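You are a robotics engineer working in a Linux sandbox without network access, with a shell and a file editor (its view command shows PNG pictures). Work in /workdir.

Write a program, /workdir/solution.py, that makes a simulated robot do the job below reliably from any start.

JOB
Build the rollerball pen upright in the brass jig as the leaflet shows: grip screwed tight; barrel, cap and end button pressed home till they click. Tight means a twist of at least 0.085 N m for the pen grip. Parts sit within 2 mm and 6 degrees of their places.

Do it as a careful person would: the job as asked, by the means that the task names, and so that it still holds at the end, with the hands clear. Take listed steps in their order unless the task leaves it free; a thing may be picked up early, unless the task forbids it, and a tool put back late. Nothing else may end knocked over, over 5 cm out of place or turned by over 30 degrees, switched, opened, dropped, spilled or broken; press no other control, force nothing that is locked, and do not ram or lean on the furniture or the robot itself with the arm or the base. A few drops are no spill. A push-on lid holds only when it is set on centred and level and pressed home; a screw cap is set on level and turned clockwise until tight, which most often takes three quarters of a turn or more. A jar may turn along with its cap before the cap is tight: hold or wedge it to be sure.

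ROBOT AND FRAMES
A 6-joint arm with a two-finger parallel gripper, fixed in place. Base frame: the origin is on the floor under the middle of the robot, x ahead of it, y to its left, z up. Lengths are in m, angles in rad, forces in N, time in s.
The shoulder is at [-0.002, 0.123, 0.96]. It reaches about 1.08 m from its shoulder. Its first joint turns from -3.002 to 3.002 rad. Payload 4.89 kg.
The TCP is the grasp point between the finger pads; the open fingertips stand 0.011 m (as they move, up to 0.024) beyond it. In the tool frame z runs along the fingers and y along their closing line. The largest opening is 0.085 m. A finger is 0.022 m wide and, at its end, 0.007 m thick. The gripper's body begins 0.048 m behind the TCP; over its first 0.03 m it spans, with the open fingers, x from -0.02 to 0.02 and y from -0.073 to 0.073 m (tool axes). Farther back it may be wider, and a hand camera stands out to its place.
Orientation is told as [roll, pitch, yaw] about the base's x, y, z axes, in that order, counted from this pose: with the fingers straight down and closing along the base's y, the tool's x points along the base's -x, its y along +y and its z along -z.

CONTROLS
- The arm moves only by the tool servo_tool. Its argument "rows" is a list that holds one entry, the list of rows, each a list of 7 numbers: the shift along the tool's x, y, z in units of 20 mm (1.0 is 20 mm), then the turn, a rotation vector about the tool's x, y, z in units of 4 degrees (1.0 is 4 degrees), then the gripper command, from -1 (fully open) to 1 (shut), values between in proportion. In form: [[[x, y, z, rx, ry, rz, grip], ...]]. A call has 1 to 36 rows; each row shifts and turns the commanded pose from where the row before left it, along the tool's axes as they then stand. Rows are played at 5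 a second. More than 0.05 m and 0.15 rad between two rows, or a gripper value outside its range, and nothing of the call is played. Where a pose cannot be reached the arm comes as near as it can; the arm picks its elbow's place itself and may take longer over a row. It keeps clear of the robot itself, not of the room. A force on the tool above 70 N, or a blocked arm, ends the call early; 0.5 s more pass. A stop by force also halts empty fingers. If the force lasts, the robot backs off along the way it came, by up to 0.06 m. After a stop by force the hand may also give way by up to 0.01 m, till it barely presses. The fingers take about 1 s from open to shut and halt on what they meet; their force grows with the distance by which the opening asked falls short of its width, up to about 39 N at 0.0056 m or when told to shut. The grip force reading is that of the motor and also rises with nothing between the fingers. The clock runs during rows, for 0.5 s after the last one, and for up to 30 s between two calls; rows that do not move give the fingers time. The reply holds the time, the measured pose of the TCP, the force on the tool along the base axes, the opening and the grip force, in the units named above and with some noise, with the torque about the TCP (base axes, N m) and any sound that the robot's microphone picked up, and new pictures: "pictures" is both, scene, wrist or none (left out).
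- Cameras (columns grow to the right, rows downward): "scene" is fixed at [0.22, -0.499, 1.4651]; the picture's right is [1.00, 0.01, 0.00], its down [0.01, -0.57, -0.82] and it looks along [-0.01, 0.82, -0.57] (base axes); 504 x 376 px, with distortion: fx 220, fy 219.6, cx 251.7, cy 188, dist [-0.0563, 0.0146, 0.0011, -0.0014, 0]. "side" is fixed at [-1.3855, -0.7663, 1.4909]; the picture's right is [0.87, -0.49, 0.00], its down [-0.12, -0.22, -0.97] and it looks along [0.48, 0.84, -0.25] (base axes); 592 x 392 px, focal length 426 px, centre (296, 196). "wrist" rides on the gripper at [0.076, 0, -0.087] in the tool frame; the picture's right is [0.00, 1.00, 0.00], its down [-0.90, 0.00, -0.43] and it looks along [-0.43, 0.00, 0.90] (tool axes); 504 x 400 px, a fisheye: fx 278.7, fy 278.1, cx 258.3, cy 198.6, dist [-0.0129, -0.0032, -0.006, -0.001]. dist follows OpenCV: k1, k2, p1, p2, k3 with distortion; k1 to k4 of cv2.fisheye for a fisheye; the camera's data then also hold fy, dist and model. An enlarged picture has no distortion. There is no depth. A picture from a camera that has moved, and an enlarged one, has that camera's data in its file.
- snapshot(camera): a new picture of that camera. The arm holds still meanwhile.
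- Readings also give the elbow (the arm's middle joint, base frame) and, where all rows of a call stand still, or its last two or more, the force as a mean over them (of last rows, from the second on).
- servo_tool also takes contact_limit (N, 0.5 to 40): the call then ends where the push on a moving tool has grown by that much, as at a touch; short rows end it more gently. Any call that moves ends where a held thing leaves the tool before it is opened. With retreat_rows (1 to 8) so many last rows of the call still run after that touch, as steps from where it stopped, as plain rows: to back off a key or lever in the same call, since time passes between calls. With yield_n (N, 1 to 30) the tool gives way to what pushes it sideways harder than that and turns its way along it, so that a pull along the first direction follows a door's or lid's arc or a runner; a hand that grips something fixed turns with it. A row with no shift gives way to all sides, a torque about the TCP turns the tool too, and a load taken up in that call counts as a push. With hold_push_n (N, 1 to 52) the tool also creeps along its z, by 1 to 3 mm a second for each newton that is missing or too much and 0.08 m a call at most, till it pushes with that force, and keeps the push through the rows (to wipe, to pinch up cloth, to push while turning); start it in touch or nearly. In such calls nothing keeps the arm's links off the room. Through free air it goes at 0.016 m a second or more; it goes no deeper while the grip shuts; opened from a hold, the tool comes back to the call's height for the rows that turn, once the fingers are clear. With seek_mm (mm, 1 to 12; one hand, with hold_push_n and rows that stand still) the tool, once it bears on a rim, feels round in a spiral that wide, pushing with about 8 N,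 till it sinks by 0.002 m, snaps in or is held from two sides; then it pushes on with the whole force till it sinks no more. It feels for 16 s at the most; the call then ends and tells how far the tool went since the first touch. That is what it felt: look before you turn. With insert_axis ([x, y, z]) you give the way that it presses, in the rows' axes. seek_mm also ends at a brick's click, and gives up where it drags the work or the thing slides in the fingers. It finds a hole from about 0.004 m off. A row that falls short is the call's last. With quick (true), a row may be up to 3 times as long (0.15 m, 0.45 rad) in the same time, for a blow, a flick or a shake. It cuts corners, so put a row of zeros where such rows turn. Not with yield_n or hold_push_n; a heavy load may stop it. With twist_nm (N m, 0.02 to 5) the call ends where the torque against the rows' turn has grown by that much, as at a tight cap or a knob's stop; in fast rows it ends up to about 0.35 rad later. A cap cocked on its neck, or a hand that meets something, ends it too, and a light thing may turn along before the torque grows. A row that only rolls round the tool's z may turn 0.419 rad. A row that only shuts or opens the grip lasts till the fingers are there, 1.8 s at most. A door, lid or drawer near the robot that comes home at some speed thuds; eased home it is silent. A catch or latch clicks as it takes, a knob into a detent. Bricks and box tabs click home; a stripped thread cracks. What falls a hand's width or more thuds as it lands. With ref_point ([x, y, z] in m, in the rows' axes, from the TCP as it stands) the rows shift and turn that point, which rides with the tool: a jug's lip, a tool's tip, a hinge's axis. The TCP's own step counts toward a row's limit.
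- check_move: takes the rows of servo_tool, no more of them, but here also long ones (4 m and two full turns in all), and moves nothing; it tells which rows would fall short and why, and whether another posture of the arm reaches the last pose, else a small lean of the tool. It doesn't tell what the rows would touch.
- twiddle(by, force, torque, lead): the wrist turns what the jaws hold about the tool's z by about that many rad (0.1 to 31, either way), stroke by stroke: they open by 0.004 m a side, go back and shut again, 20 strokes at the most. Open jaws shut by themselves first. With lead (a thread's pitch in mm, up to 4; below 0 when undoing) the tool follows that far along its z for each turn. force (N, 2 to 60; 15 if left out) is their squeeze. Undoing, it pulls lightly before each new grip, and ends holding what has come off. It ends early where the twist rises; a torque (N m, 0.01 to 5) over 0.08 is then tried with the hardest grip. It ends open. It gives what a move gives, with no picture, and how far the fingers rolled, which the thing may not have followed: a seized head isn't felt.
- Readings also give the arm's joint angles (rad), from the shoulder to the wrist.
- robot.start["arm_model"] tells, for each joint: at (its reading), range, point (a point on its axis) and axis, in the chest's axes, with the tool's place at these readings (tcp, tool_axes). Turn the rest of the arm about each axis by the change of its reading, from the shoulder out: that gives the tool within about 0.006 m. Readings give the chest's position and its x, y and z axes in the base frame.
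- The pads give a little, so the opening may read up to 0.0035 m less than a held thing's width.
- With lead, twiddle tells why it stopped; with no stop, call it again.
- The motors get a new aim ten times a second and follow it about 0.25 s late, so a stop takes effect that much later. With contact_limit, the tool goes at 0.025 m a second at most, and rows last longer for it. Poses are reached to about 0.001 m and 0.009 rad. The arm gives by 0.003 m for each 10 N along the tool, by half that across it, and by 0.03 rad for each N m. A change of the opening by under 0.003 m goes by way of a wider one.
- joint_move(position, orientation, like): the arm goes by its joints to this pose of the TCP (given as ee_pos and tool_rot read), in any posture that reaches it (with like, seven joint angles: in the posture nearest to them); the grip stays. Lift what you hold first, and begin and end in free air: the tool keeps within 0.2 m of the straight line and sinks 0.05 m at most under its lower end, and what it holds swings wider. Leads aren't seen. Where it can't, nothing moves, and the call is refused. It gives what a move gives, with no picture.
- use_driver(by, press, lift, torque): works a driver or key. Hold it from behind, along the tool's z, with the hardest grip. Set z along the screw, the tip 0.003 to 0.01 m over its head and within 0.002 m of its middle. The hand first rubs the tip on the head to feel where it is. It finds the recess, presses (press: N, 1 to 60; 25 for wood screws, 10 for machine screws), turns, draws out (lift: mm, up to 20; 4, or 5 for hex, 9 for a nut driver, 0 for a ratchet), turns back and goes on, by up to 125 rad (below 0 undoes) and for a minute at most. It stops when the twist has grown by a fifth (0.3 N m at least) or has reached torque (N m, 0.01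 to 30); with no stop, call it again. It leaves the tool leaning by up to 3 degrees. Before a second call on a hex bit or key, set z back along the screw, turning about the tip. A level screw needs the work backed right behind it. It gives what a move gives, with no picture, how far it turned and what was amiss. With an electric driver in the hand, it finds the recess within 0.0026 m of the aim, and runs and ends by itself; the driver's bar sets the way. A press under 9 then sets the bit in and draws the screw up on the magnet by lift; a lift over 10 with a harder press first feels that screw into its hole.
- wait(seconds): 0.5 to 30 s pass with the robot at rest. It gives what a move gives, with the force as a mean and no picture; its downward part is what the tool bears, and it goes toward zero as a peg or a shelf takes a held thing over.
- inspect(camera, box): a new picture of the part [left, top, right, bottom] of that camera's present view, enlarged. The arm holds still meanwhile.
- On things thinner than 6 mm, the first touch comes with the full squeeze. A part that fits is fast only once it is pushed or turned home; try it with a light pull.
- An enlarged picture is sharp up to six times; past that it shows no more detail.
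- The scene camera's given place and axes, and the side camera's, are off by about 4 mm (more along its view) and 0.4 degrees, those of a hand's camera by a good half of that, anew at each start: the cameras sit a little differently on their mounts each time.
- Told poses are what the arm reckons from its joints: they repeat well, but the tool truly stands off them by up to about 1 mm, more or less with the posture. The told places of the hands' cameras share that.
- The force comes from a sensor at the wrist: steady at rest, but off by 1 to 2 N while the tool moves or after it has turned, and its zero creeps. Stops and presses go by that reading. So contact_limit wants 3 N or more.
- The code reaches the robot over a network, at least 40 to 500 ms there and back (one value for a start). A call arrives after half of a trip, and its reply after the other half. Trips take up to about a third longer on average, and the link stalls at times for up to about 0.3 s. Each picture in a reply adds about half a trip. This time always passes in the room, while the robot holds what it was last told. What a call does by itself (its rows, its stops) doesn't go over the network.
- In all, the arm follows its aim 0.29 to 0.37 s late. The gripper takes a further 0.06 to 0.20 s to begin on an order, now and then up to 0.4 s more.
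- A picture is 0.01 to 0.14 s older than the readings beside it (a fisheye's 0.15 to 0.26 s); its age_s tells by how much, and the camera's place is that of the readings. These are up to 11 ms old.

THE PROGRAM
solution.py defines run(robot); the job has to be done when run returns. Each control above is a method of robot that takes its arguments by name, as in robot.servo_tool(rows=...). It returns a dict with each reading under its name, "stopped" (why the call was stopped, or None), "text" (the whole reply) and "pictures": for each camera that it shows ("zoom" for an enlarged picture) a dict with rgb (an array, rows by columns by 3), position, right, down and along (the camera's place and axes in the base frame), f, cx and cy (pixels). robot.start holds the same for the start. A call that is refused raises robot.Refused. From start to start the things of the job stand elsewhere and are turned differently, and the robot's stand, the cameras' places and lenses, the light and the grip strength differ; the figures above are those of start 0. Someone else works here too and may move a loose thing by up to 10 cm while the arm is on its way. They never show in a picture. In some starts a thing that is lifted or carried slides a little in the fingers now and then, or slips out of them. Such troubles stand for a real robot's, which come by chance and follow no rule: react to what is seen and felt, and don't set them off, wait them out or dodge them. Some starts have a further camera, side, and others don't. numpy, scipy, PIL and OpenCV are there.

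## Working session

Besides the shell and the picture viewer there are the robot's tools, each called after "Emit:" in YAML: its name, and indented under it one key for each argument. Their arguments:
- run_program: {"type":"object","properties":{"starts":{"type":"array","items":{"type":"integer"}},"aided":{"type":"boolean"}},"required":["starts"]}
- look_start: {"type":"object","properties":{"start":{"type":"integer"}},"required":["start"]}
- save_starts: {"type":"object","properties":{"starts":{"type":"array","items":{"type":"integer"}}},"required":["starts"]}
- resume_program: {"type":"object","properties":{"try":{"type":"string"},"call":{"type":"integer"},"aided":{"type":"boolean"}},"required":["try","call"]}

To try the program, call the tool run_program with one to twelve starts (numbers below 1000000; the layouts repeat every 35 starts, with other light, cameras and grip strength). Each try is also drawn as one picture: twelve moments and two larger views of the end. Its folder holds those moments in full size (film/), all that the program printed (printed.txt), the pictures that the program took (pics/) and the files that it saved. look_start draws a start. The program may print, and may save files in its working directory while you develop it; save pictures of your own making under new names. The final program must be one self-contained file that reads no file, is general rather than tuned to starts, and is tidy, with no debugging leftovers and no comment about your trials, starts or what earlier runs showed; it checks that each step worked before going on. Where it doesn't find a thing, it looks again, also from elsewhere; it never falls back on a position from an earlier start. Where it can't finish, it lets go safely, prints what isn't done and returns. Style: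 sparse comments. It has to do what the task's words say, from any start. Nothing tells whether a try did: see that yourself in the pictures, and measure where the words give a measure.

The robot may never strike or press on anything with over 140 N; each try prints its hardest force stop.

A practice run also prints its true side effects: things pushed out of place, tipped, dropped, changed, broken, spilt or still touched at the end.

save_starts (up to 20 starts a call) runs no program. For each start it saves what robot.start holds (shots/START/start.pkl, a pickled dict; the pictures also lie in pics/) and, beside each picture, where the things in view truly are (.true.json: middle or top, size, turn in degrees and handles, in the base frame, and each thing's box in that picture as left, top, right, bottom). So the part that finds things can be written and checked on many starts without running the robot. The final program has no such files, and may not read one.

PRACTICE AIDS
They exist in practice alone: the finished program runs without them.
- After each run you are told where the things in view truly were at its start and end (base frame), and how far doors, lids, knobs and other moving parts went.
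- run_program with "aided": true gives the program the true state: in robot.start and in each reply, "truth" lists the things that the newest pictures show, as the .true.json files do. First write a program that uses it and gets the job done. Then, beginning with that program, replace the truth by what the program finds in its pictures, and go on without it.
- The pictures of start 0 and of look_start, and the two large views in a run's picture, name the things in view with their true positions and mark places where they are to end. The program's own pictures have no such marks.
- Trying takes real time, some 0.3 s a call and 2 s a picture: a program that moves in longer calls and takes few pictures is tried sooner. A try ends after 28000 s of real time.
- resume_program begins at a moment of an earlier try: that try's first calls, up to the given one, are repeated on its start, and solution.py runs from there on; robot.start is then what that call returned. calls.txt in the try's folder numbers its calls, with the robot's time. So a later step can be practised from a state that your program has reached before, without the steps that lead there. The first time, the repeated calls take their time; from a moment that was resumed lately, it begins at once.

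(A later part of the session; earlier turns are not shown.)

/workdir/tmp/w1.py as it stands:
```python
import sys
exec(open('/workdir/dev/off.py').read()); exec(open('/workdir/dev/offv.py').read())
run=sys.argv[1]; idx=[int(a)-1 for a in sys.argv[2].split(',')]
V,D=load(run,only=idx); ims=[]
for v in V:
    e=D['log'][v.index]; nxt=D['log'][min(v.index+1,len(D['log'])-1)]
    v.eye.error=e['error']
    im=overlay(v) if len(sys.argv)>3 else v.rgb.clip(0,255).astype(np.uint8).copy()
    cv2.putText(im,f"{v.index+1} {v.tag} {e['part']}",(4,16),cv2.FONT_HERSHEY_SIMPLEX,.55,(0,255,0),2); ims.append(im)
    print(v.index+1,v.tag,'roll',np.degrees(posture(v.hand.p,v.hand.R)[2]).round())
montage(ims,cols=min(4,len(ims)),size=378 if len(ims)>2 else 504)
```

Emit:
run_program:
  starts: [140,142,152,160,164,172,145,154]
  aided: true

```text
start 140: the program ran to its end; ended at 970 s after 384 calls; force stops 0; side effects: none; picture: runs/028_start140/film.png
truly, at the start (base frame, m): ink refill middle [0.136, 0.838, 0.967], turned -68.0 degrees; pocket clip middle [0.272, 0.606, 0.926], turned 84.0 degrees; pen barrel middle [0.092, 0.949, 0.955], turned -68.0 degrees; pen grip middle [0.256, 0.827, 0.927], turned -74.0 degrees; pen cap middle [0.126, 0.695, 0.928], turned 4.0 degrees; end button middle [0.335, 0.588, 0.907], turned 104.0 degrees; peg board middle [0.244, 0.608, 0.934], turned -89.0 degrees
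truly, at the end (base frame, m): pocket clip middle [0.24, 0.794, 1.035], turned -92.0 degrees; pen barrel middle [0.24, 0.795, 0.961], turned -94.0 degrees; pen cap middle [0.24, 0.795, 1.033], turned -32.0 degrees; end button middle [0.24, 0.795, 1.061], turned 132.0 degrees; pen parts block middle [0.114, 0.893, 0.922], turned -68.0 degrees; leaflet middle [0.444, 0.836, 1.033], turned -88.0 degrees; peg board middle [0.244, 0.608, 0.934], turned -89.0 degrees; top drawer middle [0.225, 0.8, 0.779], slid to 0.0 (shut 0.0, open 0.475)
truly, parts that move: top drawer slides from 0 (shut) to 475 (open) mm: 0 at the start, 0 to 0 on the way, 0 at the end; second drawer slides from 0 (shut) to 475 (open) mm: 0 at the start, 0 to 0 on the way, 0 at the end; third drawer slides from 0 (shut) to 475 (open) mm: 0 at the start, 0 to 0 on the way, 0 at the end
grip: a move ended early (out of reach)

start 142: the program ran to its end; ended at 814 s after 399 calls; force stops 0; side effects: none; picture: runs/028_start142/film.png
truly, at the start (base frame, m): ink refill middle [0.797, 0.45, 0.967], turned -144.0 degrees; pocket clip middle [0.683, 0.231, 0.914], turned 63.0 degrees; pen barrel middle [0.894, 0.522, 0.955], turned -144.0 degrees; pen grip middle [0.722, 0.24, 0.915], turned 36.0 degrees; pen cap middle [0.602, 0.258, 0.928], turned 1.0 degrees; end button middle [0.716, 0.16, 0.925], turned -49.0 degrees; peg board middle [0.624, 0.159, 0.934], turned -139.0 degrees; leaflet middle [0.906, 0.139, 1.033], turned -133.0 degrees
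truly, at the end (base frame, m): ink refill middle [0.767, 0.287, 0.977], turned -156.0 degrees; pocket clip middle [0.767, 0.286, 1.035], turned -135.0 degrees; pen barrel middle [0.767, 0.287, 0.961], turned -138.0 degrees; pen cap middle [0.767, 0.287, 1.033], turned -8.0 degrees; end button middle [0.768, 0.287, 1.061], turned -44.0 degrees; leaflet middle [0.906, 0.139, 1.033], turned -133.0 degrees; pen parts block middle [0.846, 0.486, 0.922], turned -144.0 degrees; peg board middle [0.624, 0.159, 0.934], turned -139.0 degrees; top drawer middle [0.76, 0.301, 0.779], slid to 0.0 (shut 0.0, open 0.475)
truly, parts that move: top drawer slides from 0 (shut) to 475 (open) mm: 0 at the start, 0 to 0 on the way, 0 at the end; second drawer slides from 0 (shut) to 475 (open) mm: 0 at the start, 0 to 0 on the way, 0 at the end; third drawer slides from 0 (shut) to 475 (open) mm: 0 at the start, 0 to 0 on the way, 0 at the end

start 152: the program ran to its end; ended at 1033 s after 505 calls; force stops 0; side effects: none; picture: runs/028_start152/film.png
truly, at the start (base frame, m): ink refill middle [0.658, 0.422, 0.967], turned -157.0 degrees; trim ring middle [0.713, 0.446, 0.94], turned -157.0 degrees; pocket clip middle [0.553, 0.184, 0.925], turned -60.0 degrees; pen barrel middle [0.768, 0.47, 0.955], turned -157.0 degrees; pen grip middle [0.588, 0.453, 0.915], turned 166.0 degrees; pen cap middle [0.516, 0.227, 0.946], turned 12.0 degrees; end button middle [0.456, 0.122, 0.907], turned -145.0 degrees; peg board middle [0.546, 0.194, 0.934], turned -123.0 degrees; leaflet middle [0.823, 0.165, 1.033], turned -137.0 degrees
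truly, at the end (base frame, m): ink refill middle [0.661, 0.322, 0.977], turned 171.0 degrees; pocket clip middle [0.66, 0.321, 1.035], turned -135.0 degrees; pen barrel middle [0.661, 0.322, 0.961], turned 161.0 degrees; pen cap middle [0.661, 0.322, 1.033], turned 17.0 degrees; end button middle [0.66, 0.322, 1.061], turned -119.0 degrees; leaflet middle [0.823, 0.165, 1.033], turned -137.0 degrees; peg board middle [0.546, 0.194, 0.934], turned -123.0 degrees; pen parts block middle [0.713, 0.446, 0.922], turned -157.0 degrees; top drawer middle [0.654, 0.336, 0.779], slid to 0.0 (shut 0.0, open 0.475)
truly, parts that move: top drawer slides from 0 (shut) to 475 (open) mm: 0 at the start, 0 to 0 on the way, 0 at the end; second drawer slides from 0 (shut) to 475 (open) mm: 0 at the start, 0 to 0 on the way, 0 at the end; third drawer slides from 0 (shut) to 475 (open) mm: 0 at the start, 0 to 0 on the way, 0 at the end
end button: the end button cannot be reached
end button: a move ended early (out of reach)
end button: a move ended early (out of reach)

start 160: the program ran to its end; ended at 913 s after 394 calls; force stops 0; side effects: none; picture: runs/028_start160/film.png
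truly, at the start (base frame, m): ink refill middle [0.76, 0.323, 0.967], turned -133.0 degrees; pocket clip middle [0.527, 0.119, 0.925], turned -135.0 degrees; pen barrel middle [0.841, 0.411, 0.955], turned -133.0 degrees; pen grip middle [0.702, 0.056, 0.915], turned 162.0 degrees; pen cap middle [0.599, 0.237, 0.928], turned 135.0 degrees; end button middle [0.51, 0.239, 0.908], turned -137.0 degrees; peg board middle [0.518, 0.13, 0.934], turned -130.0 degrees
truly, at the end (base frame, m): pocket clip middle [0.731, 0.179, 1.035], turned -136.0 degrees; pen barrel middle [0.732, 0.18, 0.961], turned -139.0 degrees; pen cap middle [0.732, 0.18, 1.033], turned 120.0 degrees; end button middle [0.732, 0.18, 1.061], turned 165.0 degrees; leaflet middle [0.946, 0.1, 1.033], turned -134.0 degrees; peg board middle [0.518, 0.13, 0.934], turned -130.0 degrees; pen parts block middle [0.8, 0.367, 0.922], turned -133.0 degrees; top drawer middle [0.725, 0.195, 0.779], slid to 0.0 (shut 0.0, open 0.475)
truly, parts that move: top drawer slides from 0 (shut) to 475 (open) mm: 0 at the start, 0 to 0 on the way, 0 at the end; second drawer slides from 0 (shut) to 475 (open) mm: 0 at the start, 0 to 0 on the way, 0 at the end
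barrel: a move ended early (stopped in row 13: the held thing left the tool; the commanded pose is now the measured one)
end button: the fingertips met nothing

start 164: the program ran to its end; ended at 623 s after 315 calls; force stops 0; side effects: none; picture: runs/028_start164/film.png
truly, at the start (base frame, m): ink refill middle [0.73, 0.401, 0.967], turned -138.0 degrees; trim ring middle [0.775, 0.441, 0.94], turned -138.0 degrees; pocket clip middle [0.585, 0.253, 0.925], turned 15.0 degrees; pen barrel middle [0.819, 0.482, 0.955], turned -138.0 degrees; pen grip middle [0.628, 0.193, 0.933], turned -77.0 degrees; pen cap middle [0.522, 0.288, 0.909], turned -156.0 degrees; end button middle [0.579, 0.279, 0.925], turned -103.0 degrees; peg board middle [0.596, 0.225, 0.934], turned -154.0 degrees
truly, at the end (base frame, m): ink refill middle [0.73, 0.401, 0.967], turned -138.0 degrees; trim ring middle [0.775, 0.441, 0.94], turned -138.0 degrees; pocket clip middle [0.585, 0.253, 0.925], turned 15.0 degrees; pen barrel middle [0.826, 0.286, 0.907], turned 2.0 degrees; pen grip middle [0.628, 0.193, 0.933], turned -77.0 degrees; pen cap middle [0.522, 0.288, 0.909], turned -156.0 degrees; end button middle [0.579, 0.279, 0.925], turned -103.0 degrees; leaflet middle [0.924, 0.207, 1.033], turned -133.0 degrees; peg board middle [0.596, 0.225, 0.934], turned -154.0 degrees; pen parts block middle [0.775, 0.441, 0.922], turned -138.0 degrees; top drawer middle [0.76, 0.3, 0.779], slid to 0.0 (shut 0.0, open 0.475)
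truly, parts that move: top drawer slides from 0 (shut) to 475 (open) mm: 0 at the start, 0 to 0 on the way, 0 at the end; second drawer slides from 0 (shut) to 475 (open) mm: 0 at the start, 0 to 0 on the way, 0 at the end
barrel: the barrel cannot be reached
barrel: the barrel cannot be reached
barrel: the barrel cannot be reached
barrel: the barrel cannot be reached
barrel: the barrel cannot be reached
barrel: the barrel cannot be reached
barrel: the barrel cannot be reached
barrel: the barrel cannot be reached
barrel: the barrel cannot be reached
barrel: the barrel cannot be reached
Stopped: the barrel could not be mounted. Not done: barrel, refill, trim ring, grip, cap, clip, end button

start 172: the program ran to its end; ended at 759 s after 350 calls; force stops 0; side effects: none; picture: runs/028_start172/film.png
truly, at the start (base frame, m): ink refill middle [0.684, 0.4, 0.967], turned -110.0 degrees; trim ring middle [0.705, 0.457, 0.94], turned -110.0 degrees; pocket clip middle [0.604, 0.146, 0.926], turned -102.0 degrees; pen barrel middle [0.726, 0.513, 0.955], turned -110.0 degrees; pen grip middle [0.745, 0.297, 0.915], turned 129.0 degrees; pen cap middle [0.622, 0.308, 0.909], turned -140.0 degrees; end button middle [0.611, 0.352, 0.907], turned -83.0 degrees; peg board middle [0.531, 0.132, 0.934], turned -152.0 degrees; leaflet middle [0.809, 0.062, 1.033], turned -136.0 degrees
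truly, at the end (base frame, m): ink refill middle [0.661, 0.251, 0.977], turned -124.0 degrees; pocket clip middle [0.66, 0.251, 1.035], turned -135.0 degrees; pen barrel middle [0.661, 0.251, 0.961], turned -139.0 degrees; pen cap middle [0.661, 0.251, 1.033], turned -93.0 degrees; end button middle [0.661, 0.251, 1.061], turned -94.0 degrees; leaflet middle [0.809, 0.062, 1.033], turned -136.0 degrees; peg board middle [0.531, 0.132, 0.934], turned -152.0 degrees; pen parts block middle [0.705, 0.457, 0.922], turned -110.0 degrees; top drawer middle [0.654, 0.265, 0.779], slid to 0.0 (shut 0.0, open 0.475)
truly, parts that move: top drawer slides from 0 (shut) to 475 (open) mm: 0 at the start, 0 to 0 on the way, 0 at the end; second drawer slides from 0 (shut) to 475 (open) mm: 0 at the start, 0 to 0 on the way, 0 at the end; third drawer slides from 0 (shut) to 475 (open) mm: 0 at the start, 0 to 0 on the way, 0 at the end

start 145: the program ran to its end; ended at 1749 s after 771 calls; force stops 0; side effects: none; picture: runs/028_start145/film.png
truly, at the start (base frame, m): ink refill middle [0.662, 0.268, 0.967], turned -159.0 degrees; pocket clip middle [0.508, 0.108, 0.925], turned 67.0 degrees; pen barrel middle [0.774, 0.31, 0.955], turned -159.0 degrees; pen grip middle [0.716, 0.145, 0.915], turned 174.0 degrees; pen cap middle [0.511, 0.239, 0.928], turned -135.0 degrees; end button middle [0.556, 0.17, 0.907], turned 8.0 degrees; peg board middle [0.536, 0.077, 0.934], turned -152.0 degrees; pen parts block middle [0.718, 0.289, 0.922], turned -159.0 degrees; leaflet middle [0.751, 0.002, 1.033], turned -135.0 degrees
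truly, at the end (base frame, m): pocket clip middle [0.66, 0.178, 1.035], turned -136.0 degrees; pen barrel middle [0.661, 0.18, 0.961], turned 167.0 degrees; pen cap middle [0.66, 0.179, 1.033], turned -52.0 degrees; end button middle [0.66, 0.179, 1.061], turned 69.0 degrees; leaflet middle [0.751, 0.002, 1.033], turned -135.0 degrees; peg board middle [0.536, 0.077, 0.934], turned -152.0 degrees; pen parts block middle [0.718, 0.289, 0.922], turned -159.0 degrees; top drawer middle [0.654, 0.194, 0.779], slid to 0.0 (shut 0.0, open 0.475)
truly, parts that move: top drawer slides from 0 (shut) to 475 (open) mm: 0 at the start, 0 to 0 on the way, 0 at the end; second drawer slides from 0 (shut) to 475 (open) mm: 0 at the start, 0 to 0 on the way, 0 at the end; third drawer slides from 0 (shut) to 475 (open) mm: 0 at the start, 0 to 0 on the way, 0 at the end
clip: the clip does not go in

start 154: the program ran to its end; ended at 839 s after 373 calls; force stops 0; side effects: none; picture: runs/028_start154/film.png
truly, at the start (base frame, m): ink refill middle [0.672, 0.474, 0.967], turned -106.0 degrees; trim ring middle [0.688, 0.532, 0.94], turned -106.0 degrees; pocket clip middle [0.54, 0.175, 0.926], turned 12.0 degrees; pen barrel middle [0.705, 0.59, 0.955], turned -106.0 degrees; pen grip middle [0.58, 0.3, 0.933], turned 89.0 degrees; pen cap middle [0.592, 0.357, 0.928], turned 18.0 degrees; end button middle [0.38, 0.245, 0.907], turned 126.0 degrees; peg board middle [0.536, 0.217, 0.934], turned -143.0 degrees; leaflet middle [0.855, 0.229, 1.033], turned -136.0 degrees; pen parts block middle [0.688, 0.532, 0.922], turned -106.0 degrees; top drawer middle [0.654, 0.336, 0.779], slid to 0.0 (shut 0.0, open 0.475)
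truly, at the end (base frame, m): pocket clip middle [0.661, 0.32, 1.035], turned -134.0 degrees; pen barrel middle [0.661, 0.322, 0.961], turned -136.0 degrees; pen cap middle [0.662, 0.321, 1.033], turned 75.0 degrees; end button middle [0.662, 0.321, 1.061], turned 122.0 degrees; leaflet middle [0.855, 0.229, 1.033], turned -136.0 degrees; peg board middle [0.536, 0.217, 0.934], turned -143.0 degrees; pen parts block middle [0.688, 0.532, 0.922], turned -106.0 degrees; top drawer middle [0.654, 0.336, 0.779], slid to 0.0 (shut 0.0, open 0.475)
truly, parts that move: top drawer slides from 0 (shut) to 475 (open) mm: 0 at the start, 0 to 0 on the way, 0 at the end; second drawer slides from 0 (shut) to 475 (open) mm: 0 at the start, 0 to 0 on the way, 0 at the end; third drawer slides from 0 (shut) to 475 (open) mm: 0 at the start, 0 to 0 on the way, 0 at the end
```

```bash
cd /workdir; python3 tools/rep.py 028 12
```

```text
## 028_start140 (L0) ok [384 970s v90] end cpu 58 blocks {'grip': 2, 'button': 2} turns 2
    168 406s v56 grip: fit approach q 0.15 moved [-0.1 -0.2 0. ] turn [-0.5 -0.4 0. ] err [-0.3 1.2 -0.5] tilt 0/0
    179 437s v56 grip: put_down
    245 660s v68 cap: fit fit_grasp q 0.14 moved [-0.6 -0. -0.1] turn [-0.3 0.1 0. ] err [-0.7 1.3 -0.7] tilt 0/0
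    245 660s v68 cap: fit fit_grasp q 0.16 moved [-0.4 -0.1 -0.3] turn [-0.2 0.1 0. ] err [-0.6 1.4 -0.9] tilt 0/0
    245 660s v68 cap: fit fit_grasp q 0.15 moved [-0.1 -0.1 0.2] turn [ 0. -0.2 0. ] err [-0.7 1.3 -0.7] tilt 0/0
    281 742s v72 clip: put_down
## 028_start142 (L2) ok [399 814s v83] end cpu 50 blocks {'grip': 1, 'clip': 13} turns 1
    226 524s v65 cap: fit fit_grasp q 0.13 moved [ 0.2 -0.7 -0.1] turn [0.5 0. 0. ] err [ 0.5 -0.9 -0.2] tilt 0/0
    226 524s v65 cap: fit fit_grasp q 0.15 moved [ 1.3 -0.3 -1.8] turn [ 0.2 0.8 -0. ] err [ 1.6 -0.8 -1.9] tilt 1/0
    226 524s v65 cap: fit fit_grasp q 0.15 moved [ 1.1 0.2 -1.5] turn [ 0. 1.1 -0. ] err [ 2.7 -0.6 -3.4] tilt 2/0
    252 576s v70 clip: fit fit_grasp q 0.65 moved [ 1.3 -0.8 2.8] turn [-0.4 -0.6 1.8] err [ 1.3 -0.9 0.2] tilt 0/1
    319 679s v71 clip: feel_in False
    367 761s v79 button: fit approach q 0.18 moved [ 0.6 -0.4 -0. ] turn [-0. 0.1 0. ] err [ 1.5 -0.4 -0.7] tilt 1/0
## 028_start145 (L5) ok [771 1748s v109] end cpu 70 blocks {'grip': 2, 'clip': 60} turns 3
    169 419s v56 grip: fit approach q 0.11 moved [ 0.1 -0.3 -0. ] turn [0.2 0.2 0. ] err [ 0.8 -1.1 -1.5] tilt 0/0
    177 442s v59 grip: fit approach q 0.13 moved [ 0.2 -0. -0. ] turn [ 0.3 0. -0. ] err [ 0.7 -0.9 -1. ] tilt 0/0
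    233 648s v68 cap: fit fit_grasp q 0.06 moved [ 0.7 -0.8 0.1] turn [0.2 0.1 0. ] err [ 0.9 -0.9 -1. ] tilt 0/0
    233 648s v68 cap: fit fit_grasp q 0.07 moved [ 1.4 -0.5 -3. ] turn [ 0.3 -1.7 0. ] err [ 1.7 -0.6 -4.1] tilt 2/0
    233 648s v68 cap: fit fit_grasp q 0.07 moved [-0.1 -0. 0.2] turn [ 0.1 -0. 0. ] err [ 1.6 -0.7 -3.9] tilt 2/0
    263 722s v72 clip: put_down
    280 763s v76 clip: fit fit_grasp q 0.01 moved [0.1 1.1 0.2] turn [ -0.1 0.3 -44.3] err [ 1.8 -1.9 -0.9] tilt 0/9
    280 763s v76 clip: fit fit_grasp q 0.11 moved [-0.2 0.7 -0.6] turn [ 1. 19.3 -6. ] err [-4. -1.8 -0.9] tilt 20/9
    280 763s v76 clip: fit fit_grasp q 0.17 moved [-0.3 0.3 0.1] turn [ 0.1 0.3 -2. ] err [-4.4 -1.4 -0.7] tilt 20/9
    282 767s v77 clip: fit fit_grasp q 0.19 moved [-0. -0.1 -0.6] turn [0.2 0.1 1.4] err [-4.4 -2.3 -2.4] tilt 0/13
    345 888s v78 clip: feel_in False
    416 1021s v80 clip: feel_in False
    ... 14 more
## 028_start152 (L12) ok [505 1033s v92] end cpu 54 blocks {'ring': 13, 'grip': 3, 'button': 2} turns 1
    229 430s v53 ring: feel_in False
    356 732s v71 clip: fit approach q 0.63 moved [4.4 2.4 0. ] turn [-0. 0.3 0.4] err [ 3.6 2.8 -3.2] tilt 86/87
    404 818s v79 button: plan RAISED Trouble('the end button cannot be reached')
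    425 873s v82 button: put_down
    448 922s v85 button: put_down RAISED Trouble('a move ended early (out of reach)')
    448 922s v85 button: empty_hand RAISED Trouble('a move ended early (out of reach)')
    453 934s v85 button: put_down
## 028_start154 (L14) ok [373 839s v90] end cpu 58 blocks {'grip': 1} turns 3
    220 534s v65 cap: fit fit_grasp q 0.12 moved [ 0.9 -0.6 0.2] turn [-0.1 0.4 0. ] err [ 1.8 0.2 -1.3] tilt 0/0
    220 534s v65 cap: fit fit_grasp q 0.13 moved [ 0.4 -0.6 -0.8] turn [ 0.6 -1.8 -0. ] err [ 1.5 0.2 -2.3] tilt 2/0
    220 534s v65 cap: fit fit_grasp q 0.14 moved [ 0.1 -0. -0.2] turn [-0.1 0.1 -0. ] err [ 1.7 0.2 -2.5] tilt 1/0
    256 608s v69 clip: put_down
    275 648s v73 clip: fit fit_grasp q 0.06 moved [ 0.5 -0.5 0.3] turn [ 0.3 0.5 -20.5] err [ 1. -0. -0.] tilt 0/1
    275 648s v73 clip: fit fit_grasp q 0.11 moved [ 0.6 -0.5 0.3] turn [0.3 0.3 0.2] err [ 1.1 -0. -0.1] tilt 1/1
    275 648s v73 clip: fit fit_grasp q 0.14 moved [-0. -0.1 0. ] turn [ 0.2 0.1 -0.2] err [ 1. -0. -0.] tilt 1/1
## 028_start160 (L20) ok [394 913s v96] end cpu 59 blocks {'ring': 2, 'grip': 1} turns 1
    92 220s v39 barrel: * servo_tool stopped in row 13: the held thing left the tool; the commanded pose is now the measured one [-0.1, -0.3, 0.3]
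    267 646s v74 cap: fit fit_grasp q 0.12 moved [ 0.4 -0.4 0.1] turn [0. 0.1 0. ] err [-0.1 -1.1 -0.5] tilt 0/0
    267 646s v74 cap: fit fit_grasp q 0.13 moved [ 0.8 -0.3 -2.4] turn [ 0.1 -1.8 0. ] err [ 0.4 -1. -3. ] tilt 2/0
    267 646s v74 cap: fit fit_grasp q 0.13 moved [ 0.4 0. -0. ] turn [0.1 0.8 0. ] err [ 0.8 -1. -3. ] tilt 1/0
    288 692s v78 clip: fit approach q 0.42 moved [ 2.6 -2.1 0. ] turn [0.2 0.1 2.1] err [ 2.5 -2.5 -1.2] tilt 87/87
    345 814s v87 button: put_down
    384 895s v94 button: press_on RAISED Trouble('the fingertips met nothing')
## 028_start164 (L24) FAIL [315 623s v72] end cpu 56 blocks {'barrel': 22} turns 0
    98 236s v41 barrel: fit fit_grasp q 0.19 moved [ 0.5 -2. -0.2] turn [ 0.6 -0.1 -0.2] err [ 0.7 -2.1 0. ] tilt 1/1
    98 236s v41 barrel: fit fit_grasp q 0.2 moved [ 3.1 -0.9 -8.5] turn [ 1.2 -3.7 -0.2] err [ 3.2 -1.5 -8.3] tilt 4/1
    164 348s v42 barrel: feel_in False
    168 352s v44 barrel: fit fit_grasp q 0.17 moved [ 0.6 -0.8 -0. ] turn [-0. -1. -0.] err [ 0.4 -2.3 0. ] tilt 1/1
    168 352s v44 barrel: fit fit_grasp q 0.21 moved [ 4. 0. -11.9] turn [ 1.1 -5.4 -0.1] err [ 2.9 -1.4 -11.9] tilt 6/1
    234 463s v45 barrel: feel_in False
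    238 466s v47 barrel: fit fit_grasp q 0.18 moved [ 0.1 0.2 -0. ] turn [ 0.2 -0.6 -0. ] err [ 0.6 -2.3 -0.5] tilt 1/1
    238 466s v47 barrel: fit fit_grasp q 0.24 moved [ 2.5 1.1 -8.1] turn [ 0.6 -3. -0.1] err [ 2.5 -1.6 -8.5] tilt 4/1
    250 491s v50 barrel: fit see_on_pen q 0.0 moved [-0.5 -0.6 -0.2] turn [ 0. -0.1 0. ] err [-59.9 -0.5 53.4] tilt 0/90
    254 503s v52 barrel: fit see_on_pen q 0.0 moved [-0.3 -0.7 -0.2] turn [ 0. -0.1 0. ] err [-59.8 -0.5 53.3] tilt 0/90
    258 513s v54 barrel: plan RAISED Trouble('the barrel cannot be reached')
    264 526s v56 barrel: plan RAISED Trouble('the barrel cannot be reached')
    ... 8 more
## 028_start172 (L32) ok [350 759s v84] end cpu 52 blocks {'barrel': 1, 'ring': 2, 'grip': 1, 'clip': 1} turns 1
    232 536s v65 cap: fit fit_grasp q 0.11 moved [-0.4 -0.1 0.1] turn [ 0.5 -0.3 -0. ] err [-1. 0.3 -0.9] tilt 1/1
    232 536s v65 cap: fit fit_grasp q 0.11 moved [-0.5 -0.5 -1.6] turn [ 0.5 -0.3 -0. ] err [-1.1 -0.4 -2.5] tilt 1/1
    232 536s v65 cap: fit fit_grasp q 0.11 moved [-0. -0.2 -0.5] turn [ 0.1 -0.1 -0. ] err [-1.1 -0.6 -3. ] tilt 1/1
    263 604s v69 clip: put_down
```

```bash
cd /workdir; cut -c1-190 runs/028_start164/say.txt | sed -n 1,75p; python3 tmp/w1.py 028_start164 40,41,42,43 o
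```

```text
[9 11s v5]  find_jig
[21 43s v11]  calibrate
[45 113s v23]  examine barrel [818.7 481.1 906.1] -> ['barrel']
[49 125s v25]  examine refill [729.6 400.6 906.1] -> ['refill']
[53 134s v27]  examine trim ring [774.2 440.9 938.1] -> ['trim ring']
[57 144s v29]  examine end button [579.2 276.9 925.1] -> ['end button']
[61 154s v31]  examine grip [628.7 191.4 925. ] -> ['grip']
[65 164s v33]  examine cap [523.7 282.9 908.9] -> ['cap']
[69 172s v35]  examine clip [589.7 236.4 926.8] -> ['clip']
[69 172s v35]  search_everywhere
[76 188s v35]     descend met 3 [0.2, -0.1, 0.8]
[76 188s v35]  press_on 3 -0.6
[85 211s v38] survey jig [766.5 286.1 899.5] -135.3 cal [ 6.5  2.2 -8.8 -2.9 -1.   2.5] 
      barrel err [-1.1 -1.5 -0.5] tilt 2/0 
      refill err [-0.7 -0.  -0.2] tilt 0/0 
      trim ring err [-1.3  0.4 -0.6] tilt 1/0 
      end button err [-1.1  0.1 -0.9] tilt 0/0 
      grip err [-0.5  0.1 -0.6] tilt 1/0 
      cap err [-0.6  0.1 -1.1] tilt 91/90 
      clip err [-0.2 -0.1 -1. ] tilt 87/87
[85 211s v38] == barrel
[85 211s v38]  plan direct 0.85 lean 18 -> 18 open 24.2
[88 219s v39]   fit approach q 0.28 moved [ 0.7 -0.4  0. ] turn [-0.1  0.   2.2] err [-0.4 -2.  -0.5] tilt 2/0
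[94 231s v39]  picked w 15.9 miss [0.  0.8 0. ]
[98 236s v41]   fit fit_grasp q 0.19 moved [ 0.5 -2.  -0.2] turn [ 0.6 -0.1 -0.2] err [ 0.7 -2.1  0. ] tilt 1/1
[98 236s v41]   fit fit_grasp q 0.2 moved [ 3.1 -0.9 -8.5] turn [ 1.2 -3.7 -0.2] err [ 3.2 -1.5 -8.3] tilt 4/1
[98 236s v41]   fit fit_grasp q 0.21 moved [-0.8 -0.3  0.6] turn [ 0.4 -1.2 -0.1] err [ 2.4 -1.9 -7.7] tilt 6/1
[99 236s v42]   pen off [-0.5  0.2]
[101 244s v42]    descend 6.0 3.5 free foot [ 0.   0.2 48.3] F [-1.3, 0.0, -0.3]
[106 253s v42]     descend 9.2 3.5 met foot [ 0.1 -0.2 43.2] F [0.1, 0.0, 0.7]
[112 262s v42]     descend 7.3 3.5 met foot [-1.   0.7 43.6] F [0.1, -0.1, 0.9]
[118 272s v42]     descend 7.4 3.5 met foot [-0.1  0.9 43.9] F [0.0, 0.3, 0.3]
[124 283s v42]     descend 7.2 3.5 met foot [ 1.  -0.9 41.9] F [0.9, 0.1, 0.0]
[127 288s v42]     descend 5.3 3.5 met foot [-1.1  1.1 44. ] F [0.0, 0.2, 0.7]
[133 298s v42]     descend 7.7 3.5 met foot [-2.2 -0.4 44.1] F [-0.2, 0.5, 0.3]
[139 308s v42]     descend 7.4 3.5 met foot [ 1.7 -0.  43. ] F [-0.6, -0.8, 0.7]
[145 317s v42]     descend 6.3 3.5 met foot [ 0.4 -0.9 41.8] F [0.5, 0.6, 1.1]
[151 327s v42]     descend 6.0 3.5 met foot [ 0.5  0.2 42.9] F [0.9, -0.6, 0.0]
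[157 337s v42]     descend 6.6 3.5 met foot [-0.8  0.8 43.7] F [0.0, -0.1, 0.7]
[163 347s v42]     descend 6.9 3.5 met foot [ 0.7 -0.7 41.9] F [0.3, -0.5, 0.9]
[164 348s v42]  feel_in False
[168 352s v44]   fit fit_grasp q 0.17 moved [ 0.6 -0.8 -0. ] turn [-0. -1. -0.] err [ 0.4 -2.3  0. ] tilt 1/1
[168 352s v44]   fit fit_grasp q 0.21 moved [  4.    0.  -11.9] turn [ 1.1 -5.4 -0.1] err [  2.9  -1.4 -11.9] tilt 6/1
[168 352s v44]   fit fit_grasp q 0.25 moved [ 0.8  0.2 -1.2] turn [ 0.1 -0.3 -0.1] err [  3.7  -1.3 -13.1] tilt 7/1
[169 352s v45]   pen off [-0.5  0.2]
[175 365s v45]    descend 5.4 3.5 free foot [-0.3 -0.5 48.3] F [-0.1, 0.6, -0.5]
[180 374s v45]     descend 9.1 3.5 met foot [-0.  -0.6 43.7] F [0.3, 0.4, 1.0]
[185 382s v45]     descend 7.8 3.5 met foot [-1.5 -0.3 44. ] F [0.3, 0.7, 1.2]
[191 392s v45]     descend 7.5 3.5 met foot [ 0.6 -0.2 43.7] F [0.1, 0.5, 0.5]
[197 402s v45]     descend 6.8 3.5 met foot [-1.  -0.7 43.9] F [0.1, -0.2, 0.9]
[203 412s v45]     descend 7.3 3.5 met foot [-1.4  1.1 44.2] F [0.3, 0.4, 0.9]
[209 421s v45]     descend 7.7 3.5 met foot [-2.2 -1.1 43.8] F [0.9, 1.0, 0.4]
[212 426s v45]     descend 7.2 3.5 met foot [ 1.2  0.5 44. ] F [0.2, -0.6, 1.2]
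[216 433s v45]     descend 7.3 3.5 met foot [-1.5 -1.  43.8] F [0.1, 0.2, 0.2]
[222 443s v45]     descend 7.3 3.5 met foot [-0.4  1.3 43.8] F [0.0, 0.3, 0.6]
[227 452s v45]     descend 7.2 3.5 met foot [-1.3  0.6 44.1] F [0.2, 0.2, 0.7]
[233 462s v45]     descend 7.0 3.5 met foot [ 1.2 -1.1 42.4] F [0.9, 0.5, 0.5]
[234 463s v45]  feel_in False
[238 466s v47]   fit fit_grasp q 0.18 moved [ 0.1  0.2 -0. ] turn [ 0.2 -0.6 -0. ] err [ 0.6 -2.3 -0.5] tilt 1/1
[238 466s v47]   fit fit_grasp q 0.24 moved [ 2.5  1.1 -8.1] turn [ 0.6 -3.  -0.1] err [ 2.5 -1.6 -8.5] tilt 4/1
[238 466s v47]   fit fit_grasp q 0.28 moved [ 0.8  0.2 -0.7] turn [-0.2  0.5 -0.1] err [ 3.3 -1.3 -9.2] tilt 3/1
[239 466s v48]   pen off [-0.3  0.3]
[241 474s v48]    descend 1.3 3.5 free foot [-0.2  0.2 48.4] F [-0.6, 0.0, -0.2]
[242 478s v48]     descend 9.4 3.5 free foot [-1.2  0.1 39.2] F [-0.6, -0.1, -0.2]
[242 478s v48]  feel_in True
[243 480s v48]    descend 35.3 22 met foot [ 0.2  0.  33. ] F [0.7, 0.5, -1.2]
[250 491s v50]    fit see_on_pen q 0.0 moved [-0.5 -0.6 -0.2] turn [ 0.  -0.1  0. ] err [-59.9  -0.5  53.4] tilt 0/90
[254 503s v52]    fit see_on_pen q 0.0 moved [-0.3 -0.7 -0.2] turn [ 0.  -0.1  0. ] err [-59.8  -0.5  53.3] tilt 0/90
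[254 503s v52]  on pen None yaw 179.6
[258 513s v54]   examine barrel [766.5 286.1 899.5] -> ['barrel']
[258 513s v54]   search_everywhere
[258 513s v54]  find_again barrel err [-1.3 -1.5  0.5] tilt 90/90
[258 513s v54]  plan RAISED Trouble('the barrel cannot be reached')
[260 518s v54]  empty_hand
[264 526s v56]   examine barrel [788.2 251.8 907.3] -> ['barrel']
40 measure_grasp roll -1.0
41 measure_grasp roll -1.0
42 measure_pen roll -1.0
43 measure_grasp roll -0.0
```

View /workdir/tmp/m.png

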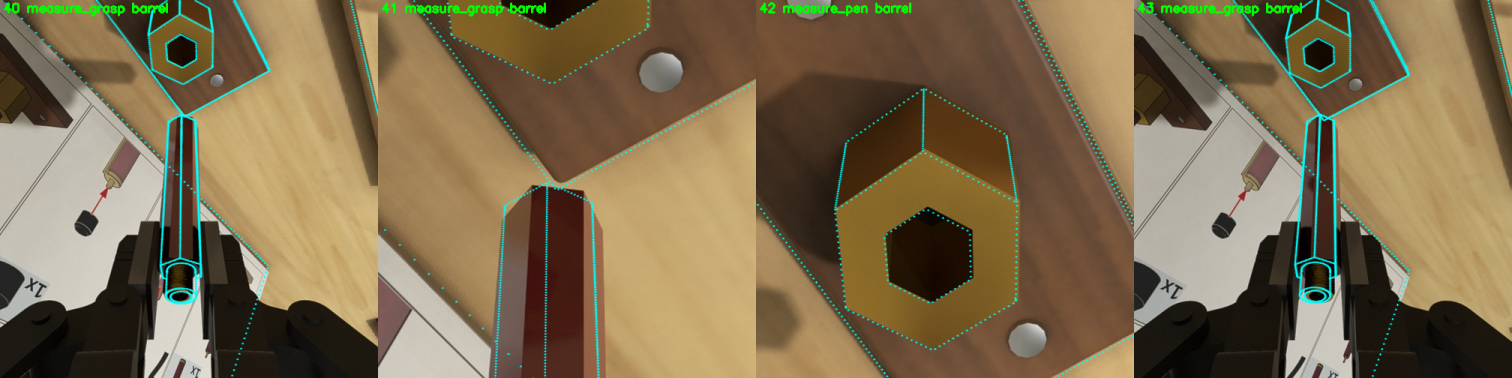

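```bash
cd /workdir; grep -n "== trim" -A 34 runs/028_start152/say.txt | cut -c1-170 | cut -d']' -f1- | sed 's/  */ /g'; echo; grep "== clip" -A 32 runs/028_start142/say.txt | cut -c1-170 | sed 's/  */ /g'; echo;  grep "== clip" -A 200 runs/028_start145/say.txt | grep -v "3.5 met" | cut -c1-170 | sed 's/  */ /g' | head -70
```

```text
50:[148 306s v50] == trim ring
51-[148 306s v50] plan direct 0.67 lean 0 -> -1 open 24.5
52-[151 311s v51] fit approach q 0.85 moved [0.6 0.7 0. ] turn [ 0.3 -0.3 0.2] err [-0.6 0.6 -1.7] tilt 1/0
53-[157 321s v51] picked w 16.5 miss [-0. 0.2 0.4]
54-[160 325s v52] fit fit_grasp q 0.83 moved [0.3 0.3 0.5] turn [ 0.3 -0.8 0. ] err [ 0.1 1. -1.1] tilt 1/1
55-[160 325s v52] fit fit_grasp q 0.83 moved [0. 0.2 1. ] turn [ 0.2 -0.6 -0. ] err [-0.3 0.9 -0.5] tilt 2/1
56-[160 325s v52] fit fit_grasp q 0.83 moved [ 0. 0. -0.1] turn [ 0.1 -0.1 -0. ] err [-0.2 0.9 -0.6] tilt 2/1
57-[161 325s v53] pen off [-0.7 0.2]
58-[167 337s v53] descend 35.3 3.5 free foot [ -0.7 0.5 114.1] F [0.1, 0.3, 0.4]
59-[169 341s v53] descend 9.4 3.5 met foot [ -0.8 0.4 109.8] F [0.0, -0.5, 0.4]
60-[175 350s v53] descend 7.2 3.5 met foot [ -1.4 -0.3 109.7] F [0.0, 0.4, 0.8]
61-[181 359s v53] descend 7.4 3.5 met foot [ -0.5 0.5 109.8] F [0.1, -0.2, 0.3]
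62-[187 368s v53] descend 7.5 3.5 met foot [ -0.2 -0.5 109.8] F [-0.8, 0.4, 0.1]
63-[193 376s v53] descend 7.4 3.5 met foot [ -1.1 0.8 109.5] F [-0.1, 0.5, 0.4]
64-[199 385s v53] descend 7.1 3.5 met foot [ -2.1 -1.2 109.7] F [-0.2, 0.0, 0.6]
65-[205 394s v53] descend 7.4 3.5 met foot [ 0.8 0.3 109. ] F [-0.3, 0.2, -0.3]
66-[210 402s v53] descend 6.4 3.5 met foot [ -1.3 -0.7 109.9] F [0.2, 0.2, 0.1]
67-[216 411s v53] descend 7.6 3.5 met foot [ -0.5 1.7 109.6] F [0.3, -0.4, 0.5]
68-[222 420s v53] descend 7.1 3.5 met foot [ -2.3 1.1 109.8] F [0.1, -0.1, 0.3]
69-[228 429s v53] descend 7.1 3.5 met foot [ 0.3 -0.9 109.8] F [-0.1, 0.1, 0.2]
70-[229 430s v53] feel_in False
71-[232 434s v54] fit fit_grasp q 0.75 moved [ 0.3 -0.5 0.3] turn [ 0.2 -0.6 0. ] err [-0.3 0.7 -1.5] tilt 1/1
72-[232 434s v54] fit fit_grasp q 0.75 moved [-0. -0.6 0.8] turn [ 0.2 -0.6 -0. ] err [-0.5 0.6 -1. ] tilt 2/1
73-[232 434s v54] fit fit_grasp q 0.76 moved [ 0.2 0.1 -0.4] turn [ 0.1 -0.3 0. ] err [-0.3 0.6 -1.4] tilt 2/1
74-[233 434s v55] pen off [-0.5 -0.5]
75-[239 445s v55] descend 34.3 3.5 free foot [ -0.8 -0.3 114.4] F [0.3, 0.1, 0.5]
76-[243 452s v55] descend 9.2 3.5 met foot [ -0.8 -1. 110.2] F [0.0, 0.0, 0.5]
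77-[249 461s v55] descend 7.4 3.5 met foot [ -1.6 -0.9 110.1] F [-0.1, 0.3, 0.4]
78-[255 470s v55] descend 7.4 3.5 free foot [ 0.1 -0.2 105. ] F [0.1, 0.0, 0.2]
79-[255 470s v55] feel_in True
80-[256 474s v55] descend 7.8 4.5 met foot [ 0.5 -0.2 100.2] F [0.5, 0.2, 1.2]
81-[263 486s v57] fit see_on_pen q 0.8 moved [-0.9 -0.5 1.2] turn [-0.8 0.4 -0. ] err [-0.9 -0.2 -0. ] tilt 1/0
82-[263 486s v57] on pen 1.2 yaw -0.0
83-[263 486s v57] == grip
84-[263 486s v57] plan direct 1.0 lean 0 -> 0 open 21.7

[241 553s v68] == clip
[241 553s v68] plan direct 0.62 lean 45 -> -2 open 27.8
[244 559s v69] fit approach q 0.68 moved [ 2. -0.5 0. ] turn [-0.1 -0. 0.2] err [ 2.3 -0.6 -0.8] tilt 47/46
[249 568s v69] picked w 20.1 miss [-0.1 0.2 -0.7]
[252 576s v70] fit fit_grasp q 0.66 moved [0.2 0.1 0.4] turn [-0.2 0.1 4.4] err [-0. 0.2 -2.2] tilt 0/1
[252 576s v70] fit fit_grasp q 0.65 moved [ 1.3 -0.8 2.8] turn [-0.4 -0.6 1.8] err [ 1.3 -0.9 0.2] tilt 0/1
[252 576s v70] fit fit_grasp q 0.62 moved [ 0.2 -0.2 0.4] turn [-0.3 -0.4 0.3] err [ 1.6 -1.1 0.6] tilt 1/1
[253 576s v71] pen off [0.1 0.1]
[258 587s v71] descend 34.2 3.5 free foot [ -1.5 -1.7 165.1] F [0.2, 0.2, 0.0]
[263 595s v71] descend 9.1 3.5 met foot [ 0.3 0.1 160. ] F [0.3, -0.2, 0.2]
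[266 600s v71] descend 6.5 3.5 met foot [ 0.4 -0.6 160.1] F [0.0, 0.0, 0.9]
[272 609s v71] descend 6.6 3.5 met foot [ -0.3 1.3 159.1] F [0.1, 0.5, -0.9]
[278 618s v71] descend 5.5 3.5 met foot [ 0.4 1.2 159.8] F [-0.2, -0.3, 1.1]
[284 627s v71] descend 6.6 3.5 met foot [ -0.5 -1.4 160. ] F [0.1, 0.4, 0.4]
[290 636s v71] descend 6.3 3.5 met foot [ 1.1 -1.1 159.9] F [-0.1, -0.2, 0.9]
[296 645s v71] descend 6.1 3.5 met foot [ -1.6 1.1 159.4] F [0.1, 0.1, 1.0]
[302 653s v71] descend 6.1 3.5 met foot [ 0.8 0.2 159.9] F [0.0, -0.2, 0.6]
[306 660s v71] descend 6.3 3.5 met foot [ -0.9 -0.3 159.9] F [0.6, -0.3, 0.4]
[312 669s v71] descend 6.4 3.5 met foot [ 0.1 -1.9 159.9] F [-0.1, -0.3, 0.5]
[318 678s v71] descend 6.4 3.5 met foot [ -0.4 1.3 159.3] F [0.2, 0.1, 0.4]
[319 679s v71] feel_in False
[323 684s v72] fit fit_grasp q 0.65 moved [ 0.2 -0.3 0.2] turn [ 0.2 -0.1 2.1] err [-0. 0.4 -1.3] tilt 0/2
[323 684s v72] fit fit_grasp q 0.64 moved [ 0.8 -1. 1.6] turn [ 0.3 -0. 0.8] err [ 0.6 -0.1 0.1] tilt 1/2
[323 684s v72] fit fit_grasp q 0.63 moved [ 0.2 -0.2 0.4] turn [ 0. -0.2 0.3] err [ 0.8 -0.4 0.5] tilt 1/2
[324 684s v73] pen off [0.7 0.8]
[328 694s v73] descend 34.7 3.5 free foot [ -1.4 -0.7 164.7] F [-0.1, 0.3, 0.3]
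[332 701s v73] descend 8.9 3.5 met foot [ 0.6 1. 160.2] F [0.1, -0.2, 0.4]
[336 707s v73] descend 6.9 3.5 met foot [ 1.4 -0. 160.3] F [-0.1, -0.2, 0.4]
[339 713s v73] descend 6.4 3.5 free foot [ 0.3 1.2 156.8] F [-0.3, 0.2, 0.1]
[339 713s v73] feel_in True
[340 715s v73] descend 9.7 4.5 met foot [ 0.2 1. 151.4] F [0.2, 0.2, 0.1]
[347 727s v75] fit see_on_pen q 0.55 moved [0.5 0.2 1.1] turn [ -0.1 -0. -13. ] err [ 0.3 -0.4 0.5] tilt 0/0
[347 727s v75] on pen 1.1 yaw -13.0

[250 685s v71] == clip
[250 685s v71] plan DETOUR -0.05 lean 0 -> 0 open 27.8
[253 695s v72] fit approach q 0.89 moved [ 0.3 -0.2 0. ] turn [ 0. -0.2 0.1] err [ 0.3 -1.1 -1.5] tilt 86/87
[257 704s v72] picked w 19.6 miss [-0.3 -0. 0. ]
[260 716s v72] descend 25.5 3.5 free foot [-146.8 -0.8 8.6] F [-0.5, 0.3, 2.6]
[263 722s v72] put_down
[265 725s v72] empty_hand
[270 737s v74] examine clip [514.9 178.8 907.1] -> ['clip']
[270 737s v74] search_everywhere
[270 737s v74] find_again clip err [ 1.3 -0.3 -1.7] tilt 88/90
[270 737s v74] plan direct 0.25 lean -54 -> 34 open 27.6
[273 745s v75] fit approach q 0.66 moved [-0.3 -0.6 -0. ] turn [-0.3 -0.2 -0.3] err [ 0.9 -0.9 -1.6] tilt 88/90
[276 753s v75] picked w 19.2 miss [0.4 0.1 0.7]
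[280 763s v76] fit fit_grasp q 0.01 moved [0.1 1.1 0.2] turn [ -0.1 0.3 -44.3] err [ 1.8 -1.9 -0.9] tilt 0/9
[280 763s v76] fit fit_grasp q 0.11 moved [-0.2 0.7 -0.6] turn [ 1. 19.3 -6. ] err [-4. -1.8 -0.9] tilt 20/9
[280 763s v76] fit fit_grasp q 0.17 moved [-0.3 0.3 0.1] turn [ 0.1 0.3 -2. ] err [-4.4 -1.4 -0.7] tilt 20/9
[282 767s v77] fit fit_grasp q 0.19 moved [-0. -0.1 -0.6] turn [0.2 0.1 1.4] err [-4.4 -2.3 -2.4] tilt 0/13
[282 767s v77] fit fit_grasp q 0.2 moved [ 0.3 -0.2 -0.6] turn [0.2 0.1 1.2] err [-4.2 -2.4 -2.4] tilt 0/13
[282 767s v77] fit fit_grasp q 0.2 moved [ 0.2 -0.3 -0. ] turn [0.3 0.1 1.9] err [-4. -2.6 -2.4] tilt 1/13
[283 767s v78] pen off [ 4.4 -0.5]
[289 782s v78] descend 35.2 3.5 free foot [ 6.4 1.2 164.4] F [0.3, 0.6, -0.8]
[345 888s v78] feel_in False
[349 894s v79] fit fit_grasp q 0.22 moved [ 0.1 -0.4 -0.1] turn [0.2 0.1 2.3] err [-3.8 -2.4 -2.3] tilt 0/12
[349 894s v79] fit fit_grasp q 0.23 moved [ 0.8 -0.6 -0.1] turn [0.2 0.1 1.8] err [-3.2 -2.5 -2.4] tilt 1/12
[349 894s v79] fit fit_grasp q 0.23 moved [ 0.4 -0.2 -0. ] turn [0.2 0.1 1.5] err [-2.9 -2.6 -2.4] tilt 1/12
[350 894s v80] pen off [ 4.6 -0.9]
[354 906s v80] descend 35.9 3.5 free foot [ 5.8 1.1 164.8] F [0.7, 0.0, -0.4]
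[416 1021s v80] feel_in False
[420 1027s v81] fit fit_grasp q 0.27 moved [ 0.2 -0.8 0.2] turn [0.2 0. 0.2] err [-3.8 -2.4 -2.4] tilt 0/12
[420 1027s v81] fit fit_grasp q 0.28 moved [ 1.7 -0.7 0.2] turn [ 0.2 -0. 0.2] err [-2.3 -2.2 -2.4] tilt 0/12
[420 1027s v81] fit fit_grasp q 0.26 moved [ 0.8 -0.2 -0. ] turn [0.2 0.1 2. ] err [-1.5 -2.4 -2.5] tilt 1/12
[421 1027s v82] pen off [ 3.2 -1.6]
[427 1042s v82] descend 35.7 3.5 free foot [ 4.4 0.4 164.7] F [-0.7, 0.1, 0.1]
[490 1160s v82] feel_in False
[493 1170s v82] descend 13.3 3.5 free foot [-75.5 42.3 34.5] F [0.3, -0.9, -0.2]
[496 1175s v82] put_down
[498 1179s v82] empty_hand
[503 1192s v84] examine clip [586.1 222. 933. ] -> ['clip']
[503 1192s v84] search_everywhere
[503 1192s v84] find_again clip err [ 0. -1.4 -1.6] tilt 86/87
[503 1192s v84] plan direct 0.05 lean -45 -> 41 open 27.7
[507 1205s v85] fit approach q 0.54 moved [ 0.3 -0.1 0. ] turn [ 0.4 -0.3 -0.2] err [ 0.4 -1.5 -1.5] tilt 87/87
[511 1214s v85] picked w 19.2 miss [-0.2 -0.1 -0.1]
[514 1223s v86] fit fit_grasp q 0.1 moved [-0.2 -0.9 -0.4] turn [ -0.1 1. -23.8] err [ 0.7 -1.5 -0.7] tilt 1/1
[514 1223s v86] fit fit_grasp q 0.2 moved [ 1.4 -0.8 -1.8] turn [-0. 2.4 -0.3] err [ 1.7 -1.4 -2.1] tilt 3/1
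[514 1223s v86] fit fit_grasp q 0.13 moved [-0.5 -0. 1. ] turn [ 0.1 -1.5 0.2] err [ 1.7 -1.4 -1.1] tilt 2/1
[515 1223s v87] pen off [ 3.7 -1.3]
[521 1238s v87] descend 34.7 3.5 free foot [ 3.9 1.6 164.5] F [0.3, 0.5, -1.1]
[578 1344s v87] feel_in False
[582 1350s v88] fit fit_grasp q 0.03 moved [-0.4 0.3 -0.7] turn [ 0.3 -0.5 -44.9] err [1.1 0.2 1. ] tilt 1/5
[582 1350s v88] fit fit_grasp q 0.05 moved [-1.1 -0.3 -1.7] turn [-0.4 6.4 4.3] err [-1.6 -0.6 -0. ] tilt 6/5
[582 1350s v88] fit fit_grasp q 0.07 moved [ 1.6 -0.3 -0.6] turn [-0.2 0.2 1.4] err [-0.1 -1. -0.6] tilt 6/5
[583 1350s v89] pen off [ 1.2 -2. ]
[589 1365s v89] descend 35.2 3.5 free foot [ 1.2 -0.1 165.7] F [-0.1, -0.4, 1.0]
[640 1461s v89] feel_in False
[644 1467s v90] fit fit_grasp q 0.01 moved [-0.3 -1. -0.6] turn [ -0.3 -0.7 -23.8] err [-0.2 -1.3 0.6] tilt 1/4
[644 1467s v90] fit fit_grasp q 0.09 moved [ 2.3 -0.4 -5.5] turn [-0.6 -1.3 -2.6] err [ 2.9 -0.9 -4.3] tilt 2/4
[644 1467s v90] fit fit_grasp q 0.13 moved [ 1.8 0.5 -0.3] turn [-0.5 -1.7 -1.1] err [ 5.2 -0.6 -4.5] tilt 4/4
[646 1471s v91] fit fit_grasp q 0.1 moved [0.3 0.1 0.2] turn [-0.4 -0.2 1.8] err [ 4.7 -0.8 -4.6] tilt 1/5
[646 1471s v91] fit fit_grasp q 0.17 moved [-0.1 -0.2 1.9] turn [-0.1 16.9 3.9] err [-0.7 -1.3 -2.3] tilt 17/5
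[646 1471s v91] fit fit_grasp q 0.21 moved [-0.6 0. 0.2] turn [-0.2 -0. 0.1] err [-1.3 -1.3 -2.1] tilt 17/5
[648 1475s v92] fit fit_grasp q 0.2 moved [ 0. -0.3 -0.3] turn [-0.2 -0. -2.7] err [-0.5 -1. -2.3] tilt 0/11
[648 1475s v92] fit fit_grasp q 0.21 moved [-0.2 -0.3 -0.3] turn [-0.2 0. -0.5] err [-0.7 -1. -2.3] tilt 0/11
[648 1475s v92] fit fit_grasp q 0.21 moved [-0.5 -0.1 0. ] turn [-0.1 0. -0. ] err [-1.2 -1.1 -2.3] tilt 1/11
[649 1475s v93] pen off [ 2.7 -1.3]
[653 1487s v93] descend 35.2 3.5 free foot [ 3.6 0.8 165. ] F [0.7, 0.4, 0.1]
[687 1551s v93] descend 7.5 3.5 free foot [ 0.7 -1.6 155.9] F [-0.2, 0.6, 0.4]
[687 1551s v93] feel_in True
[688 1555s v93] descend 8.7 4.5 met foot [ 0.7 -0.6 150.9] F [0.6, -0.1, 1.1]
[695 1568s v95] fit see_on_pen q 0.5 moved [-2.1 -0.2 1.4] turn [-0.3 -0.2 -0.8] err [-0.1 -0.6 -0.1] tilt 0/1
```

```bash
cd /workdir; python3 tmp/w1.py 028_start145 68,69,76,78,86,87,88,91 o
```

```text
68 measure_grasp roll -3.0
69 measure_pen roll -3.0
76 measure_grasp roll 4.0
78 measure_pen roll -4.0
86 measure_grasp roll 4.0
87 measure_pen roll 4.0
88 measure_grasp roll 4.0
91 measure_grasp roll 7.0
```

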